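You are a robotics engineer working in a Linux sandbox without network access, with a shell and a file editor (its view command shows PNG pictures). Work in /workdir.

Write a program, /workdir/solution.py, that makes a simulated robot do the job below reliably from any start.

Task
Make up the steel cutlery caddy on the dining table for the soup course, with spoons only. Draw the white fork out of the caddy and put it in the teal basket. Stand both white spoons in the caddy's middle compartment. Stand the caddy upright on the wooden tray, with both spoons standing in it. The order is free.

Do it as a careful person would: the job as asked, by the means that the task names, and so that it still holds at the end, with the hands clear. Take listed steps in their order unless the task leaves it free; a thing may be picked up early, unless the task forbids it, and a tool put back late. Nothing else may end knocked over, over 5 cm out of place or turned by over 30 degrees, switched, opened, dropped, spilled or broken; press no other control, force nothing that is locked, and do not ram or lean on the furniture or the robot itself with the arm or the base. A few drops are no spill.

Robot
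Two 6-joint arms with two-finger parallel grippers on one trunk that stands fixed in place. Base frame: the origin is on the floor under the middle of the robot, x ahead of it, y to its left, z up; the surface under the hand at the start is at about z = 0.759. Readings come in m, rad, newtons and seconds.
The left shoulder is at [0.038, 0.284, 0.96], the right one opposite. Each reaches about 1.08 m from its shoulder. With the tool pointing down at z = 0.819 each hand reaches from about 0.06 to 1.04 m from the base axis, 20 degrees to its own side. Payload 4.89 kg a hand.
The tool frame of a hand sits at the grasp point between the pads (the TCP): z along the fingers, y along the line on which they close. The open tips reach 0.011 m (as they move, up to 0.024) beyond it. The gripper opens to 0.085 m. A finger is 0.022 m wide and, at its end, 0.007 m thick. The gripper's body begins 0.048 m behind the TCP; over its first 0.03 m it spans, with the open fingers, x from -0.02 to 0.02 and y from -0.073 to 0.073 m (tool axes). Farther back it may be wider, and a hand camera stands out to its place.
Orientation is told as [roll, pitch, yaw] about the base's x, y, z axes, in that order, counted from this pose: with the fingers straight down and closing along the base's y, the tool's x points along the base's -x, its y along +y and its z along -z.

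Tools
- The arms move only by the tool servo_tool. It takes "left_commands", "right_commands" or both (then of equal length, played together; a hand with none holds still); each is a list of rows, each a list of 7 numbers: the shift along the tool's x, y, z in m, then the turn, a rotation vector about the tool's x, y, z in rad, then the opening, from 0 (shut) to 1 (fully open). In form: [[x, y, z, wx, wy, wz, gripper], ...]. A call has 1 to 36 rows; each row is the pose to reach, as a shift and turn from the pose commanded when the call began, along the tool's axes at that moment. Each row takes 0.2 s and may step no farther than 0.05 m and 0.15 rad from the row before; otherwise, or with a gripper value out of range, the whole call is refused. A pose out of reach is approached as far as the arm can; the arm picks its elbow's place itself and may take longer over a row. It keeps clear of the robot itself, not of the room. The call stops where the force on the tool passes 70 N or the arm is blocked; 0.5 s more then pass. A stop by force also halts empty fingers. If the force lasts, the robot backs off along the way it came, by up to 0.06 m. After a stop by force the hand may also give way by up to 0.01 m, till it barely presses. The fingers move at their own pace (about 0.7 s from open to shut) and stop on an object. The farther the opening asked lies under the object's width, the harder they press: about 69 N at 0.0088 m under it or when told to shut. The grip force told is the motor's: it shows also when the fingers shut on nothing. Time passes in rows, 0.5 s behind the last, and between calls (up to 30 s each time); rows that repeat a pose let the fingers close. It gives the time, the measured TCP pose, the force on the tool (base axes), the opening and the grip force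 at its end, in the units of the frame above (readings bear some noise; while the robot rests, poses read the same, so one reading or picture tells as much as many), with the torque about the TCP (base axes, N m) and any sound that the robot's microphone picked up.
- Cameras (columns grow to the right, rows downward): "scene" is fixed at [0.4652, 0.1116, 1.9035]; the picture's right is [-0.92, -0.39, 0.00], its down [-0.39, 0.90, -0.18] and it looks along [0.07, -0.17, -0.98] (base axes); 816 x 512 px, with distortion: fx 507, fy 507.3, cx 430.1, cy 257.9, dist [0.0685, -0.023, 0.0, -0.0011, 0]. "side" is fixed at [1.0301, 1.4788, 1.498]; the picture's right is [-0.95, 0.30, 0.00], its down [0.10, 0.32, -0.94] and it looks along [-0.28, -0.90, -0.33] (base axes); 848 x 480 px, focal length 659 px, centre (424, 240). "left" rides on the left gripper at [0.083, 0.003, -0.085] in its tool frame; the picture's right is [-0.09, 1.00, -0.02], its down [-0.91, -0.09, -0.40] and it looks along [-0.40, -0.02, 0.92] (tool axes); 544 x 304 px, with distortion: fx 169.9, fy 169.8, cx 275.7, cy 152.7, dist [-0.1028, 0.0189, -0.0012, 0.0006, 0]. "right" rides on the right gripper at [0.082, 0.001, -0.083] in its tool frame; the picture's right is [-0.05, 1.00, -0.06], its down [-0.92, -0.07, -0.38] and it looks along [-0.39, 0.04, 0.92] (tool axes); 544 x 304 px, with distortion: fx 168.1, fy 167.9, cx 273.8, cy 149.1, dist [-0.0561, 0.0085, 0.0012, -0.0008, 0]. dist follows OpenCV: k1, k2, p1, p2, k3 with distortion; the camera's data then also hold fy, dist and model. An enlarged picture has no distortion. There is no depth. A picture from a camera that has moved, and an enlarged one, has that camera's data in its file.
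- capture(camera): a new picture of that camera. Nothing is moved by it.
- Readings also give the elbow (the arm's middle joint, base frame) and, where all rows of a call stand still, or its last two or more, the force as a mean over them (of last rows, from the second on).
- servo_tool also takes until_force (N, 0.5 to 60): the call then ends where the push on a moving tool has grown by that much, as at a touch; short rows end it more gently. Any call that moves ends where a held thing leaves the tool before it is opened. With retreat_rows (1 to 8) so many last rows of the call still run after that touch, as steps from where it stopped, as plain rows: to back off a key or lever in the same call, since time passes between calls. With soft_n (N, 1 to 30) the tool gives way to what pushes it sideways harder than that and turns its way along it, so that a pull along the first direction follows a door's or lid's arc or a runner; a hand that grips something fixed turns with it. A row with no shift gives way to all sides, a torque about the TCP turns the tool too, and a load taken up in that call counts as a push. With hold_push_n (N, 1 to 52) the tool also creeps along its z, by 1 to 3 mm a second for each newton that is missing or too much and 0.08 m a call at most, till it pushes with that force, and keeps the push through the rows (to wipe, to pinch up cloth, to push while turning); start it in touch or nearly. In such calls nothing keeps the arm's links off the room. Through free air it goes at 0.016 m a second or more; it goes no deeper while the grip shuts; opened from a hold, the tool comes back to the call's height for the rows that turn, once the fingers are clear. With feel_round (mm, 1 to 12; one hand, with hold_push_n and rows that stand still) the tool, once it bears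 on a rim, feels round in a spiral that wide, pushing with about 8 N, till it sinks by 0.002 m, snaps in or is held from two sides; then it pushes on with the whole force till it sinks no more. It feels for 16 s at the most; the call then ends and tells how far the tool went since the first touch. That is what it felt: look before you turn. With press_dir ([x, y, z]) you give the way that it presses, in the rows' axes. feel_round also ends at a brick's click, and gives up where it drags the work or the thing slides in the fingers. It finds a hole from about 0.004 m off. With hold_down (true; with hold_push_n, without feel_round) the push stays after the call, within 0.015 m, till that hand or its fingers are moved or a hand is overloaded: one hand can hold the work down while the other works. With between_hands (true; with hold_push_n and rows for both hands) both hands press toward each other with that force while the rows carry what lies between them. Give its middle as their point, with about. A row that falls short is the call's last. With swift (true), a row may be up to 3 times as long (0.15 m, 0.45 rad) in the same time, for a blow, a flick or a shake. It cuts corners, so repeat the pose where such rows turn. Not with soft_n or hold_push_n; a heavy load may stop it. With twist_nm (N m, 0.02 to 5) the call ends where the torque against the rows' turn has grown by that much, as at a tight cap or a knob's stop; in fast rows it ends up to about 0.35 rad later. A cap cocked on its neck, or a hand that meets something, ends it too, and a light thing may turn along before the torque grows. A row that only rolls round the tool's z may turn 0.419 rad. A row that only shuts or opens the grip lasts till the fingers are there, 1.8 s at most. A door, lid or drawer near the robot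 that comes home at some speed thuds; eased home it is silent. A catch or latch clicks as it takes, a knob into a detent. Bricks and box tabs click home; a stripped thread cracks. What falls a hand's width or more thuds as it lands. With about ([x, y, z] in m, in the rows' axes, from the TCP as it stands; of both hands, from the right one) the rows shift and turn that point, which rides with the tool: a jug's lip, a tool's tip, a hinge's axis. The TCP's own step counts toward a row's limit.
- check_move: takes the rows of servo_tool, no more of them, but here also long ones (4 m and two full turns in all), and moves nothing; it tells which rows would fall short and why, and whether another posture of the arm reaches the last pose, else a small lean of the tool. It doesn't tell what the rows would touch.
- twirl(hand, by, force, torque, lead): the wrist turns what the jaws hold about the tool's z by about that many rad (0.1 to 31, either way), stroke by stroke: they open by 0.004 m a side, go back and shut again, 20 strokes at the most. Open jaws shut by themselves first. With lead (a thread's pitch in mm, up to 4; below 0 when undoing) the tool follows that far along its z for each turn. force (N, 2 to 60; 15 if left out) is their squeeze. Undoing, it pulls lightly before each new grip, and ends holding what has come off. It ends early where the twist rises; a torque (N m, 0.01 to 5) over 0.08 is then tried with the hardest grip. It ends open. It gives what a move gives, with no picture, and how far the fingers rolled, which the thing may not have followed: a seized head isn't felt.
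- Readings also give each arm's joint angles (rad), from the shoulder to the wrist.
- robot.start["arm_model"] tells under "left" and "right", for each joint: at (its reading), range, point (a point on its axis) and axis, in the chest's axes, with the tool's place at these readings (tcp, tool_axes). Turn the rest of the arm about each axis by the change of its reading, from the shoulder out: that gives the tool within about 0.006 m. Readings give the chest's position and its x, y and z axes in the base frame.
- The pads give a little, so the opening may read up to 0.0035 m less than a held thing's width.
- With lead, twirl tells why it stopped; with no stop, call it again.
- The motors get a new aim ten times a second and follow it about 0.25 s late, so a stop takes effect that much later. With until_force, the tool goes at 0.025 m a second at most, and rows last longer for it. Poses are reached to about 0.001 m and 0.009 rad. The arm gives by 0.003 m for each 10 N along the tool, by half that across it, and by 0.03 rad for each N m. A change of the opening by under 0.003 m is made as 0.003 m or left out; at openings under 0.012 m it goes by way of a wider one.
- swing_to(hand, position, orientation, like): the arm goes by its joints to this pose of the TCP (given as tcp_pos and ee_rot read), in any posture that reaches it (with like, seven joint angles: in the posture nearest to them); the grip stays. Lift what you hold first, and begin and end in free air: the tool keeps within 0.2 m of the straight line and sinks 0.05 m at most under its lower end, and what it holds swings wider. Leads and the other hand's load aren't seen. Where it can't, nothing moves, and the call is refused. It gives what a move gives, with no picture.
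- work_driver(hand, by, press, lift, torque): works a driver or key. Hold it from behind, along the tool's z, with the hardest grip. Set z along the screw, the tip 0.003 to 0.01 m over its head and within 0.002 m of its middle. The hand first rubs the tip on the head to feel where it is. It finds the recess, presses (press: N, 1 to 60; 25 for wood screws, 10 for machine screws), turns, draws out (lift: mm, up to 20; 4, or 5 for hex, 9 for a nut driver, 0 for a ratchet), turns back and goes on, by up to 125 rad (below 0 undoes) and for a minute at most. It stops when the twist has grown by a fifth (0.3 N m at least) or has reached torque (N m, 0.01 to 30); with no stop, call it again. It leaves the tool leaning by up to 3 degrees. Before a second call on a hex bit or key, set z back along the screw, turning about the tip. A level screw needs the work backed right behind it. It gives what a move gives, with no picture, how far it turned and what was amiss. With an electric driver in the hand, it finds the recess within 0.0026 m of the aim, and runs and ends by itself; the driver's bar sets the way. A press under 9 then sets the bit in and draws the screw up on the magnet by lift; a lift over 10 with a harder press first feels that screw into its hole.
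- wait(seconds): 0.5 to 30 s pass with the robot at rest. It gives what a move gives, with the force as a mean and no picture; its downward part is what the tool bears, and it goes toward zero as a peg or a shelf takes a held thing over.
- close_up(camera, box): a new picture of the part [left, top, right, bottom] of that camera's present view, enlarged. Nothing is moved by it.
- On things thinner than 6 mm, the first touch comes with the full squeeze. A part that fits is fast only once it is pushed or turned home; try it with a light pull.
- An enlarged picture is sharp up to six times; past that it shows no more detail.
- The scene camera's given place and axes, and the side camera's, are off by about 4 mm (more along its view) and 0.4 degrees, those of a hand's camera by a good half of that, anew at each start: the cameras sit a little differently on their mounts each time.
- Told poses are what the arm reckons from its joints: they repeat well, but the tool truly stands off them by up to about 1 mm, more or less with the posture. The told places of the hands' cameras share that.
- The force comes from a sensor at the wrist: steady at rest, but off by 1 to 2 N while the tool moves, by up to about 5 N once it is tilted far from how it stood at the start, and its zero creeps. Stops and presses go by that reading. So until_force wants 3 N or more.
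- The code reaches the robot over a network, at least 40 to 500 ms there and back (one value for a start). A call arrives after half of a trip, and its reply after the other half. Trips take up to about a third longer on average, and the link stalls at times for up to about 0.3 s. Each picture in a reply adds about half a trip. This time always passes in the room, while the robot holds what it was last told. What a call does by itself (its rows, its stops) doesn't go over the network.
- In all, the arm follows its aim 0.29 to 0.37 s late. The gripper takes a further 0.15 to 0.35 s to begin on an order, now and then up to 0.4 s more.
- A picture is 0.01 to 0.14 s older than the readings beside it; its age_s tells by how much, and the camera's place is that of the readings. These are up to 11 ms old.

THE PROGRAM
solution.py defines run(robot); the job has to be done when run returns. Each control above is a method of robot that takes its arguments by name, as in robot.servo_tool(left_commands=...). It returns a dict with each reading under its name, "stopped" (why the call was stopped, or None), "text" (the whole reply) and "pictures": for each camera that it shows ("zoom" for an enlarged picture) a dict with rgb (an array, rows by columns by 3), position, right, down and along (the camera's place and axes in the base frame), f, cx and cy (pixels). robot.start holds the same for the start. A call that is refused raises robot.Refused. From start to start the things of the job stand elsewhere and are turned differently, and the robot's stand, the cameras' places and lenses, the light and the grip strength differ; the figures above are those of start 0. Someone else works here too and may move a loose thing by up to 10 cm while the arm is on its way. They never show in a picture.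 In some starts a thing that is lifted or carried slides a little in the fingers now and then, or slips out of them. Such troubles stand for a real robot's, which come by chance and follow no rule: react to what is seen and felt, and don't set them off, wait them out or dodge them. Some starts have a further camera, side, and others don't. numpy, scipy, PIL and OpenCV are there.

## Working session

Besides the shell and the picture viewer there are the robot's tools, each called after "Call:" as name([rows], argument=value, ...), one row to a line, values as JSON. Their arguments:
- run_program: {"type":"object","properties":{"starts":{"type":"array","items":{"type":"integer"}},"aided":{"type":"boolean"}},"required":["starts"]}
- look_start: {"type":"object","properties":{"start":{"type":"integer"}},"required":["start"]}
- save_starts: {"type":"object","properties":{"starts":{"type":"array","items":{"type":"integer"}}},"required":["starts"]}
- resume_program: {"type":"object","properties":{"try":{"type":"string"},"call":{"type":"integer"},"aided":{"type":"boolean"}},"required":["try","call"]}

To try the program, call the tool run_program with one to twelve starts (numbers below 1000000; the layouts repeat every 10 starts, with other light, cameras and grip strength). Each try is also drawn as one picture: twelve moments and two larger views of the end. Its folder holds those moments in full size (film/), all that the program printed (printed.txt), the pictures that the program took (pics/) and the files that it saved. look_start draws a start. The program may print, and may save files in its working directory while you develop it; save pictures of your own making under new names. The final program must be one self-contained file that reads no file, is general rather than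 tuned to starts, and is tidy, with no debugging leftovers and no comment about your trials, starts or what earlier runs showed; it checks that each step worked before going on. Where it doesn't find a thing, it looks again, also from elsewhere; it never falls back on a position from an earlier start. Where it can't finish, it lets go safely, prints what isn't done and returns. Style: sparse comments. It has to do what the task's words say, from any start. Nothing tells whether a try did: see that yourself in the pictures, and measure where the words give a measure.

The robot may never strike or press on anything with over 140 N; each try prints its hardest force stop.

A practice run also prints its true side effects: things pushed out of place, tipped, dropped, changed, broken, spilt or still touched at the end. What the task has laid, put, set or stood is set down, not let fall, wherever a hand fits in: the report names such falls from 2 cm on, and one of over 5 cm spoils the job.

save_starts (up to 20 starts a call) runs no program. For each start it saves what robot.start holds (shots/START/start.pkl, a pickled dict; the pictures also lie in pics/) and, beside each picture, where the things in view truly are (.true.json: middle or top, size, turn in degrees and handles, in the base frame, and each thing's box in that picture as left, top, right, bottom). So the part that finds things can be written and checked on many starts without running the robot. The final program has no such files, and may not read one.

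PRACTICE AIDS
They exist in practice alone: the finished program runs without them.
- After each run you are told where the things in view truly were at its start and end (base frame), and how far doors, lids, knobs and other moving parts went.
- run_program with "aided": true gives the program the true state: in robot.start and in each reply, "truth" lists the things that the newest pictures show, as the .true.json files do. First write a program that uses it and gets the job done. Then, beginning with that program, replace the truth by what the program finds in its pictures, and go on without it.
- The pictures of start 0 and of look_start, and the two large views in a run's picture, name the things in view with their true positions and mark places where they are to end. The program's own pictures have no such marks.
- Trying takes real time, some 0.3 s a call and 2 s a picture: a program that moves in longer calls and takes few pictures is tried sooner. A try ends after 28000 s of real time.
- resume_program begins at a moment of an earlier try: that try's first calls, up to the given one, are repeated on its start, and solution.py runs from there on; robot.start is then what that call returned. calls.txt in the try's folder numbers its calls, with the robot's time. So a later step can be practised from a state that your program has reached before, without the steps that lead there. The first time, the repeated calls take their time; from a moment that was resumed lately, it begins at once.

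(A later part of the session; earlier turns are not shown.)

```bash
cd /workdir && cat t4.py util.py show.sh sp.py ih.py w.py pv.py; cat src/e6.py; ls runs | tail -50; ls shots | head -30
```

```text
from util import *
import time,sys
for m in ('arm','plan','job'): exec(open(f'src/{m}.py').read())
src=open('src/dbg.py').read(); exec(src[src.index('def DBG_plan'):src.index('def DBG_end')])
class Fake:
    Refused=ValueError
    def __init__(s,k): s.start=pickle.load(open(f'shots/{k}/start.pkl','rb'))
    def check_move(s,**k): return {'text':''}
def mk(k):
    T=true_things(runlog(runs('006')[k])[0][3]['truth'])
    j=Job(Fake(k)); j.level=T['caddy'].frame[2,3]; j.vessels={Tray:T['tray'],Basket:T['basket'],Caddy:T['caddy']}
    for a in j.arms: a.tool=a.parking()
    for s in T['spoon']: s.frame=j.bed(s)
    return j,T
if __name__=='__main__':
  for k in map(int,sys.argv[1:]):
    j,T=mk(k); print('== layout',k); t0=time.time(); C=T['caddy']
    j.contents=[T['fork'].at(inverse(C.frame)@T['fork'].frame)]
    j.plan(T['fork'],False,Basket) or print('FORK FAIL'); j.contents=[]
    for s in T['spoon']:
        p=j.plan(s,True,Caddy)
        if not p: print('SPOON relocate',j.plan(s,True,None) is not None); continue
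        j.contents.append(Spoon(j.placings(s,Caddy,[(p[0],p[1],0)])[0][3].frame))
    j.plan(C,False,Tray) or print('CADDY FAIL'); print('%.0fs'%(time.time()-t0))
import json,pickle,cv2,numpy as np,glob,os
from mont import *
from truth import truth
exec(open('src/head.py').read())
np.set_printoptions(precision=4,suppress=True,linewidth=170)
def loadpic(path):
    p=json.load(open(path[:-4]+'.json'))
    p={k:(np.array(v) if isinstance(v,list) else v) for k,v in p.items()}
    p['rgb']=cv2.imread(path)[:,:,::-1].copy(); return p
def runpic(run,n): return loadpic(glob.glob(f'runs/{run}*/pics/{n:03d}_*.png')[0])
def runlog(run):
    old=glob.glob(f'runs/{run}*/log.pkl')
    if old: return pickle.load(open(old[0],'rb'))
    f=open(sorted(glob.glob(f'runs/{run}*/log.pk'),key=len)[0],'rb'); out=[]
    while True:
        try: out.append(pickle.load(f))
        except EOFError: return out
def toolat(log,n,h):
    r=[l[3] for l in log if l[0]<=n and h+'_tcp_pos' in l[3]][-1]
    return pose(r[h+'_tcp_pos'],Rotation.from_euler('xyz',r[h+'_ee_rot']).as_matrix()@FINGERS_DOWN)
def proj(p,P):
    d=np.asarray(P)-p['position']; z=d@p['along']
    return np.stack([p['cx']+p['f']*(d@p['right'])/z,p['cy']+p['f']*(d@p['down'])/z],-1)
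def rect(p,o,a,b,ra,rb,res,grid=0.01):
    A,B=np.meshgrid(np.arange(*ra,res),np.arange(*rb,res))
    uv=proj(p,o+A[...,None]*a+B[...,None]*b).astype(np.float32)
    im=bright(cv2.remap(p['rgb'][:,:,::-1],uv[...,0],uv[...,1],cv2.INTER_LINEAR),0.5)
    if grid:
        for i in range(int(np.ceil(ra[0]/grid)),int(ra[1]/grid)+1):
            for j in range(int(np.ceil(rb[0]/grid)),int(rb[1]/grid)+1):
                cv2.circle(im,(int(round((i*grid-ra[0])/res)),int(round((j*grid-rb[0])/res))),2 if i==0 and j==0 else 1,(0,0,255) if i%5==0 or j%5==0 else (0,255,255),-1)
    return im
def picfiles(run):
    fs=[f for f in sorted(glob.glob(f'runs/{run}*/pics/*.png')) if not os.path.basename(f).startswith('000')]
    ns=[l[0] for l in runlog(run) if l[1] in('close_up','capture')]
    return dict(zip(ns,fs[len(fs)-len(ns):]))
def runpic(run,n): return loadpic(picfiles(run)[n])
def tpose(t): return pose(t.get('centre',t.get('top')),turn(UP*rad(t['yaw']))@turn([0,-rad(t.get('tilt',0)),0]))
def inhand(run):
    log=runlog(run)
    for n,k,a,r in log:
        if 'left_tcp_pos' not in r: continue
        for h in ('left','right'):
            if r[h+'_grasp_force']<3: continue
            T=toolat(log,n,h)
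            ts=[t for t in r['truth'] if 'centre' in t and 'basket' not in t['name'] and (('cutlery' in t['name'])==(r[h+'_grasp_force']>42))]
            t=min(ts,key=lambda t:np.linalg.norm(t['centre']-T[:3,3]))
            if np.linalg.norm(t['centre']-T[:3,3])>0.12: continue
            X=inverse(T)@tpose(t)
            print(n,r['clock'],h,t['name'],(X[:3,3]*1000).round(0),'pitch %.0f yaw %.0f'%(np.degrees(np.arctan2(-X[0,0],-X[2,0])),np.degrees(np.arcsin(X[1,0]))),r[h+'_width'],r[h+'_grasp_force'])
def tagged(run):
    f=picfiles(run); out={}
    for l in open(glob.glob(f'runs/{run}*/out.txt')[0]):
        if l.startswith('pic '):
            _,n,t=l.split()[:3]; out.setdefault(t,[]).append((int(n),f[int(n)]))
    return out
def runs(p): return sorted(os.path.basename(d) for d in glob.glob(f'runs/{p}*'))
DBG=print
for _m in ('things','view','find'): exec(open(f'src/{_m}.py').read())
def V(f): return View.of(loadpic(f))
def draw(view,things,crop=None):
    im=bright(view.rgb[:,:,::-1].clip(0,255)).copy()
    for t in things:
        P=apply(t.frame,t.outline(view.eye)[0] if isinstance(t,Vessel) else t.outline()[0])
        for p in view.project(P): cv2.circle(im,(int(p[0]*16),int(p[1]*16)),14,(0,0,255),-1,cv2.LINE_AA,4)
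    return im
def true_things(tr):
    out={'spoon':[]}; zt=None
    for t in tr:
        F=tpose(t); n=t['name']
        if n=='cutlery caddy': F[2,3]=(t['foot_top_z'][0]+t['centre'][2]-0.0625)/2; out['caddy']=Caddy(F)
        if n=='slotted basket': F[2,3]=(t['foot_top_z'][0]+t['centre'][2]-0.0575)/2; out['basket']=Basket(F)
        if n=='tray': F[2,3]-=0.009; out['tray']=Tray(F,(t['size'][0]+0.032,t['size'][1]+0.032,0.042))
        if n=='plastic spoon': out['spoon'].append(Spoon(F@pose((-0.0785,0,-0.0056))))
        if n=='plastic fork': out['fork']=Fork(F@pose((-0.082,0,-0.0058)))
    return out
def verr(a,b):
    if a is None: return 'NONE'
    return '%s %.1fdeg sz%s'%(((a.frame[:3,3]-b.frame[:3,3])*1000).round(1),np.degrees(wrap(2*(yaw_of(a.frame)-yaw_of(b.frame)))/2),((a.size-b.size)[:2]*1000).round(1))
def perr(a,b):
    R=b.frame[:3,:3]
    return '%s m%.2f head%s foot%s'%(a.NAME,a.match,((a.point(0.13)-b.point(0.13))@R*1000).round(0),((a.point(0.)-b.point(0.))@R*1000).round(0))
class FakeCam(Cameras):
    def __init__(s,run,files,name='scene'): s.data={name:loadpic(glob.glob(f'runs/{run}*/pics/000_{name}.png')[0])}; s.files=list(files)
    def part(s,*a): return V(s.files.pop(0))
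#!/bin/sh
grep -v -E "${2:-survey tray|survey basket|survey caddy|track |caddy share|calibrate}" runs/$1/out.txt | sed -E 's/ +/ /g; s/(\.[0-9]{4})[0-9]+/\1/g; s/np.float64//g; s/\. /\ /g; s/\.\]/]/g' | cut -c1-${3:-200}
from util import *
import sys
for run in sys.argv[1:]:
    last=None; print(run)
    for n,k,a,r in runlog(run):
        if k!='servo_tool' or 'truth' not in r: continue
        c=[t for t in r['truth'] if t['name']=='cutlery caddy']
        if not c: continue
        s=[t['tilt'] for t in r['truth'] if t['name']=='plastic spoon' and np.linalg.norm(np.array(t['centre'])-c[0]['centre'])<0.05]
        key=(tuple(s),c[0]['tilt'],r['left_grasp_force']>5,r['right_grasp_force']>5)
        if key!=last and s: print(' ',n,r['clock'],s,'caddy',c[0]['centre'],c[0]['tilt'],c[0]['foot_top_z'],'w',r['left_width'],r['right_width'])
        last=key
from util import *
import sys
for run in sys.argv[1:]:
    log=runlog(run); print('==',run); cur={}
    for n,k,a,r in log:
        if k!='servo_tool' or 'truth' not in r: continue
        for h in ('left','right'):
            if r[h+'_grasp_force']<10:
                if h in cur: print(h[0],cur.pop(h),'END',n,r['clock'],'LOST' if r['stopped'] and 'left the tool' in r['stopped'] else '')
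                continue
            T=toolat(log,n,h)
            ts=[t for t in r['truth'] if 'centre' in t and 'basket' not in t['name'] and (('cutlery' in t['name'])==(r[h+'_width']<0.006))]
            if not ts: continue
            t=min(ts,key=lambda t:np.linalg.norm(t['centre']-T[:3,3]))
            X=apply(inverse(T),t['centre'])*1000
            if h not in cur: cur[h]='%s %.0fN'%(t['name'][-5:],r[h+'_grasp_force'])
            cur[h]+=' | %.0fs %d,%d,%d'%(r['clock'],*X.round())
from util import *
import sys
run=sys.argv[1]; a,b=int(sys.argv[2]),int(sys.argv[3])
for n,k,arg,r in runlog(run):
    if a<=n<=b and 'left_width' in r:
        print(n,k,arg if k!='close_up' else arg['camera'],r['clock'],'L',r['left_width'],r['left_grasp_force'],'R',r['right_width'],r['right_grasp_force'],r['left_tcp_pos'],r['right_tcp_pos'],[(t['name'][-5:],t['centre'],t['yaw'],t.get('tilt')) for t in r.get('truth',[]) if 'plastic' in t['name'] and (len(sys.argv)<5 or sys.argv[4] in t['name'])] if k!='close_up' else '')
from util import *
import sys
# pv.py out cols run:n,n,n run:n ...
ims=[]
for spec in sys.argv[3:]:
    run,ns=spec.split(':'); f=picfiles(run)
    for n in ns.split(','):
        im=cv2.imread(f[int(n)]); im=bright(im.astype(np.float32)); s=480/max(im.shape[:2]); im=cv2.resize(im,None,fx=s,fy=s,interpolation=cv2.INTER_AREA)
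        c=np.zeros((480,480,3),np.uint8); c[:im.shape[0],:im.shape[1]]=im
        cv2.putText(c,f'{run[-6:]}:{n}',(5,20),0,0.6,(0,255,255),2); ims.append(c)
cols=int(sys.argv[2])
while len(ims)%cols: ims.append(np.zeros_like(ims[0]))
cv2.imwrite(sys.argv[1],np.vstack([np.hstack(ims[i:i+cols]) for i in range(0,len(ims),cols)]))

def true_things(tr):
    out={'spoon':[]}
    for t in tr:
        F=_tpose(t); n=t['name']
        if n=='cutlery caddy': F[2,3]=(t['foot_top_z'][0]+t['centre'][2]-0.0625)/2; out['caddy']=Caddy(F)
        if n=='plastic spoon': out['spoon'].append(Spoon(F@pose((-0.0785,0,-0.0056))))
    return out
def lying_grasp(piece,along,tilt):
    width = round(piece.width(along + np.array([-0.007, 0, 0.007])).max(), 4)
    axes = turn((0, tilt, 0)) @ FINGERS_DOWN
    tool = pose(piece.spine(along) - axes @ (-0.006 * np.sin(tilt), 0, tip_reach(width)), axes)
    depth = (lowest(place_balls(tool, hand_balls(width))) - 0.001) / np.cos(tilt)
    return Grasp(backed(tool,-depth),width,width+0.016,0)
def run(robot):
    robot = DBG_robot(robot)
    job=Job(robot); job.survey()
    def rep(arm,m):
        ts=[t for t in SPY.truth if 'plastic' in t['name']]
        t=min(ts,key=lambda t:np.linalg.norm(t['centre']-arm.tool[:3,3]))
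        X=inverse(arm.tool)@_tpose(t)
        DBG('REP',m,arm.width,arm.squeeze,(X[:3,3]*1000).round(0),t['tilt'],arm.stopped and 'LOST')
    def wander(arm,m):
        home=arm.tool.copy()
        for i in range(12):
            if not arm.holds(): return
            arm.move(shifted(home,0.04*UP),shifted(home,0.04*UP+0.02*home[:3,1]*(m!='fork')),home,speed=0.05); rep(arm,m)
    spoons=sorted(true_things(robot.start['truth'])['spoon'],key=lambda s:s.frame[0,3])
    for name,along,s in zip(('neck','bowl'),(0.092,0.127),spoons):
        bed=job.bed(s)
        cam=job.look(apply(bed,(0.08,0,0.31)),apply(bed,(0.08,0,0)))
        s=fit_piece(Spoon(bed),[job.cameras.close_up(cam,s.points(),0.025)],(0.006,0.006,0.0005),(0.01,0.005,0.07),0.08)
        job.lying=[]
        opts=[(job.space().effort(a,s.frame@g.tool,g.opening)+abs(t-42)/20,a,g) for t in (35,42,49) for a in job.arms for g in [lying_grasp(s,along,rad(t))]]
        c,arm,g=min(opts,key=lambda o:o[0])
        if not np.isfinite(c): DBG('skip'); continue
        job.make_room(arm)
        way=next(job.space().ways(arm,arm.tool,approach(s.frame@g.tool,0.045),g.opening))
        rise=job.rise; job.rise=lambda a:None
        try: job.take(arm,s,g,way,True)
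        except Setback as e: DBG('setback',e); job.rise=rise; job.rise(arm); continue
        job.rise=rise
        rep(arm,name+' gripped')
        F=arm.tool@arm.load.frame; G=inverse(arm.load.frame)
        up=[shifted(F@pose(axes=turn((0,-rad(e),0))),0.03*UP)@G for e in (10,25,40,55,70,80)]
        arm.move(*up,speed=0.1); rep(arm,name+' erect')
        wander(arm,name)
        if arm.holds(): arm.move(*up[::-1],shifted(F@G,0.015*UP),speed=0.1)
        arm.grip(0.045); arm.load=None; job.rise(arm)
    CFG['forks']={0.144:0}; CFG['forkd']=0.011
    fork=job.standing()[0]
    opts=[(job.space(fork).effort(a,fork.frame@g.tool,g.opening)+g.cost+abs(np.arccos(-g.tool[2,2])-rad(21))*10+10*(g.tool[2,2]>0),a,g) for a in job.arms for g in piece_grasps(fork,False)]
    c,arm,g=min(opts,key=lambda o:o[0]); DBG('fork cost',c)
    job.make_room(arm)
    way=next(job.space().ways(arm,arm.tool,approach(fork.frame@g.tool,0.045),g.opening))
    job.take(arm,fork,g,way,False); rep(arm,'fork up')
    wander(arm,'fork')
002_start1
003_start0
004_start0
005_start0
006_start20
006_start21
006_start22
006_start23
006_start24
006_start25
006_start26
006_start27
006_start28
006_start9
007_start0
007_start2
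007_start5
008_start5
009_start2
009_start4
009_start5
010_start30
010_start31
010_start32
010_start33
010_start34
010_start35
010_start36
010_start37
010_start38
010_start39
011_start39
012_start39
013_start31
013_start33
013_start34
013_start37
013_start38
013_start39
013_start41
013_start51
013_start61
013_start71
013_start81
013_start91
0
1
10
11
12
13
14
15
16
17
18
19
2
3
4
5
6
7
8
9
```

View /workdir/start0/pics/000_scene.png

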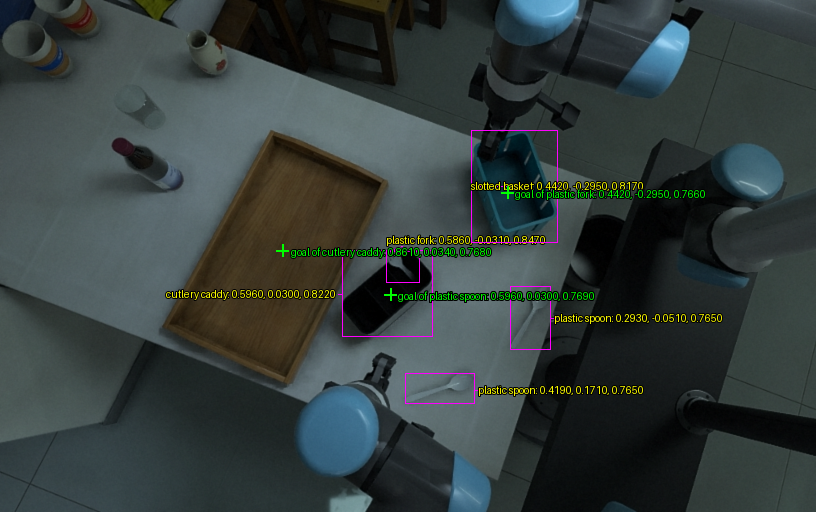

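```bash
cd /workdir && cat src_v1/plan.py
```

```text
# ---------------------------------------------------------------- grasps, places and ways

Grasp = namedtuple("Grasp", "tool width opening cost")
Spot = namedtuple("Spot", "frame cost")
SQUEEZE, RELEASE = 0.007, 0.0035
OVER_ALL, OVER_RIMS = 0.19, 0.15
CFG = dict(elev=73, aside=0.0, forks={0.137: 0.0, 0.144: 0.1, 0.154: 0.2}, forkd=0.0065)


def piece_grasps(piece, lying):
    """Pinches by the edges, in the piece's frame, with the hand's camera on the handle's side."""
    if isinstance(piece, Spoon):
        places = {0.130: 0.0, 0.135: 0.2, 0.088: 1.5} if lying else {0.131: 0.0, 0.137: 0.4}
    else:
        places = {0.130: 0.1, 0.088: 0.0, 0.055: 0.0, 0.025: 0.0} if lying else CFG["forks"]
    grasps = []
    for along, face, tilt, depth in itertools.product(places, (np.eye(4), piece.face_down()),
                                                      rad(np.arange(-14, 50 if lying else 92, 7)),
                                                      (0.0,) if lying else (CFG["forkd"], 0.004)):
        width = round(piece.width(along + np.array([-0.007, 0, 0.007])).max(), 4)
        axes = turn((0, tilt, 0)) @ FINGERS_DOWN
        tool = pose(apply(face, piece.spine(along)) - axes @ (-0.006 * np.sin(tilt), 0, tip_reach(width)), axes)
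        if lying:
            depth = (lowest(place_balls(tool, hand_balls(width))) - 0.001) / np.cos(tilt)
        tool = inverse(face) @ backed(tool, -depth)
        cost = places[along] + 150 * max(0.0055 - depth, 0)
        if depth > 0.0018:
            grasps += [Grasp(tool, width, width + 0.016, cost), Grasp(tool, width, width + 0.008, cost + 0.4)]
    return grasps


def caddy_grasps(caddy):
    """Pinches on a long wall or a divider, in the caddy's frame."""
    wall, top = (caddy.size[1] - caddy.WALL) / 2, caddy.size[2]
    places = [((x, side * wall, top - 0.008), 0, 0.004) for side in (1, -1) for x in (0, 0.047, -0.047)]
    places += [((side * caddy.DIVIDER, y, top - 0.013), 90, 0.003) for side in (1, -1) for y in (0, 0.014, -0.014)]
    return [Grasp(pose(place, tool_axes(rad(yaw + flip)) @ turn((0, lean, 0))), width, 0.018,
                  20 * np.hypot(*place[:2]) + 15 * abs(np.dot(place, heading(rad(yaw)))) + yaw / 200 + abs(lean))
            for place, yaw, width in places for flip in (0, 180) for lean in rad([0, 15, -15, 30, -30])]


def caddy_spots(caddy, spoon):
    """Frames of a spoon with its handle on the middle compartment's floor and its bowl against a side, or near it.

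    The dividers are the better sides: between them it stays steep even if its handle slides.
    """
    walls, balls, spots = caddy.at(np.eye(4)), spoon.balls(), []
    for yaw, aside, face in itertools.product((0, 90, 180, 270), (-0.018, -0.008, 0.0, 0.008, 0.018),
                                              (np.eye(4), spoon.face_down())):
        frame = flat_pose(0, 0, 0, rad(yaw)) @ pose((-0.022, aside, 0), turn((0, -rad(CFG["elev"]), 0))) @ face
        frame[2, 3] += caddy.FLOOR - lowest(place_balls(frame, balls))
        while gap(walls, place_balls(frame, balls)) > 0.001:
            frame = shifted(frame, 0.0005 * heading(rad(yaw)))
        spots += [Spot(shifted(frame, -short * heading(rad(yaw))), 1.5 * bool(yaw % 180) + 60 * short + 60 * abs(abs(aside) - CFG["aside"]))
                  for short in (0.0, 0.005, 0.01, 0.015)]
    return spots


def basket_spots(basket, fork):
    """Frames of a fork along the basket with one end on its floor; the flatter, the better."""
    balls, spots = fork.balls(), []
    slopes = rad([sign * degrees for sign in (1, -1) for degrees in (*range(11, 22), 24, 27, 30)])
    for yaw, slope, x, face in itertools.product((0, np.pi), slopes, (-0.007, 0.007), (np.eye(4), fork.face_down())):
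        frame = flat_pose(x, 0, 0, yaw) @ pose(axes=turn((0, -slope, 0))) @ pose((-fork.LENGTH / 2, 0, 0)) @ face
        frame[2, 3] += basket.FLOOR - lowest(place_balls(frame, balls))
        spots.append(Spot(frame, 200 * (apply(frame, (fork.LENGTH / 2, 0, 0.0055))[2] - 0.025)))
    return spots


def tray_spots(tray, caddy, arms):
    """Frames of the caddy well inside the tray's rim; the nearer its middle, the better."""
    spots = []
    towards = [unit(apply(inverse(tray.frame), arm.base) * (1, 1, 0)) for arm in arms]
    for shift in [np.zeros(3)] + [step * way for step in (0.03, 0.055, 0.075, 0.1, 0.13) for way in towards]:
        for yaw in rad(np.arange(0, 360, 30)):
            frame = flat_pose(*shift[:2], tray.FLOOR, yaw)
            room = -tray.outside(apply(frame, caddy.rim(24))).max() - tray.WALL
            if room > 0.018:
                spots.append(Spot(frame, 5 * np.linalg.norm(shift) + 0.015 / room))
    return spots


def table_spots(space, piece, bed, arms):
    """Frames of a piece lying between the other things, and so on the table, where a leaning hand gets at its head."""
    marks = [apply(bed, [(0.02, 0, 0), (0.11, 0, 0)])] + [thing.corners(-0.1 * isinstance(thing, Tray))
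                                                         for thing in space.things if isinstance(thing, Vessel)]
    hull = cv2.convexHull(np.vstack(marks)[:, :2].astype(np.float32))
    face = np.eye(4) if piece.frame[2, 2] > 0 else piece.face_down()
    regrasp = backed(pose((piece.HEAD, 0, 0.008), turn((0, rad(35), 0)) @ FINGERS_DOWN), tip_reach(0.034))
    spots, steps = [], np.arange(-0.24, 0.25, 0.04)
    for x, y, yaw in itertools.product(steps, steps, rad(np.arange(-180, 180, 30))):
        frame = bed @ flat_pose(0.08 + x, y, 0, yaw) @ pose((-0.08, 0, 0))
        frame[2, 3] = space.level
        line = apply(frame, np.linspace((0, 0, 0), (piece.LENGTH, 0, 0), 5))
        if all(cv2.pointPolygonTest(hull, tuple(point[:2]), True) > -0.01 for point in line[::3]) and not any(
                thing.covers(line, 0.04).any() for thing in space.things if isinstance(thing, Vessel)):
            effort = min(space.effort(arm, frame @ regrasp, 0.06) for arm in arms)
            spots.append(Spot(frame @ face, 4 * effort + 3 * np.hypot(x, y) + 15 * max(0.45 - line[-1, 0], 0)))
    return sorted((spot for spot in spots if np.isfinite(spot.cost)), key=lambda spot: spot.cost)[:60]


def approach(tool, distance):
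    """The pose from which the fingers come down at a thing without moving across their pads."""
    return shifted(tool, distance * unit(UP - tool[2, 1] * tool[:3, 1]))


class Space:
    """The table and the things on it that an arm has to keep clear of."""

    def __init__(self, level, things):
        self.level, self.things = level, things

    def gaps(self, balls):
        return np.array([gap(thing, balls) for thing in self.things] or [1.0])

    def tightness(self, balls):
        gaps = self.gaps(balls)
        return np.sum(0.002 / (0.002 + gaps)) if gaps.min() > 0 else np.inf

    def effort(self, arm, tool, opening):
        """How awkward it is for the hand to come down at this pose; infinite where it can't."""
        lean = np.arccos(np.clip(-tool[2, 2], -1, 1))
        if lean > rad(62) or arm.slack(tool) < 0:
            return np.inf
        balls = arm.balls(tool, opening)
        tightness = self.tightness(balls)
        if np.isinf(tightness) or lowest(balls) < self.level - 0.003:
            return np.inf
        slack = min(arm.slack(tool), arm.slack(shifted(tool, 0.08 * UP)))
        above = np.vstack([balls + (*approach(tool, step)[:3, 3] - tool[:3, 3], 0) for step in (0.01, 0.02, 0.035)])
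        if slack < 0 or self.gaps(above).min() < 0:
            return np.inf
        return tightness + 0.5 * np.exp(-slack / 0.15) + 0.35 * lean ** 4

    def raised(self, tool, opening, load, height):
        """The pose lifted until the hand and its load are that high over the table."""
        low = lowest(place_balls(tool, hand_balls(round(opening, 3))))
        if load is not None:
            low = min(low, lowest(place_balls(tool @ load.frame, load.balls())))
        return shifted(tool, UP * max(self.level + height - low, 0))

    def passable(self, arm, tool, opening, load):
        if arm.slack(tool) < -0.02 or self.gaps(arm.balls(tool, opening)).min() < 0.01:
            return False
        return load is None or self.gaps(place_balls(tool @ load.frame, load.balls())).min() > load.BERTH

    def ways(self, arm, start, goal, opening, load=None):
        """Clear ways from above the start to above the goal; loads go low, and spoons round the basket if they can."""
        line, distance, angle = arm.line(start, goal)
        steps = np.linspace(0, 1, 2 + int(max(distance / 0.04, angle / 0.25)))
        aside = unit(np.cross(goal[:3, 3] - start[:3, 3], UP)) * min(distance, 0.3)
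        heights = (OVER_ALL, OVER_RIMS) if load is None else load.CARRIED_AT
        shunned = [thing for thing in self.things if isinstance(thing, Basket) and isinstance(load, Spoon)]
        last_resorts = []
        for height, bulge in itertools.product(heights, (0, 0.2, -0.2, 0.4, -0.4, 0.7, -0.7)):
            way = [self.raised(shifted(line(t), aside * bulge * np.sin(np.pi * t)), opening, load, height) for t in steps]
            if all(self.passable(arm, tool, opening, load) for tool in way[:0:-1]):
                risky = any(thing.covers(tool[:3, 3], 0.02) for thing in shunned for tool in way[2:-2])
                if risky or (load is not None and abs(bulge) > 0.5):
                    last_resorts.append(way)
                else:
                    yield way
        yield from last_resorts
```

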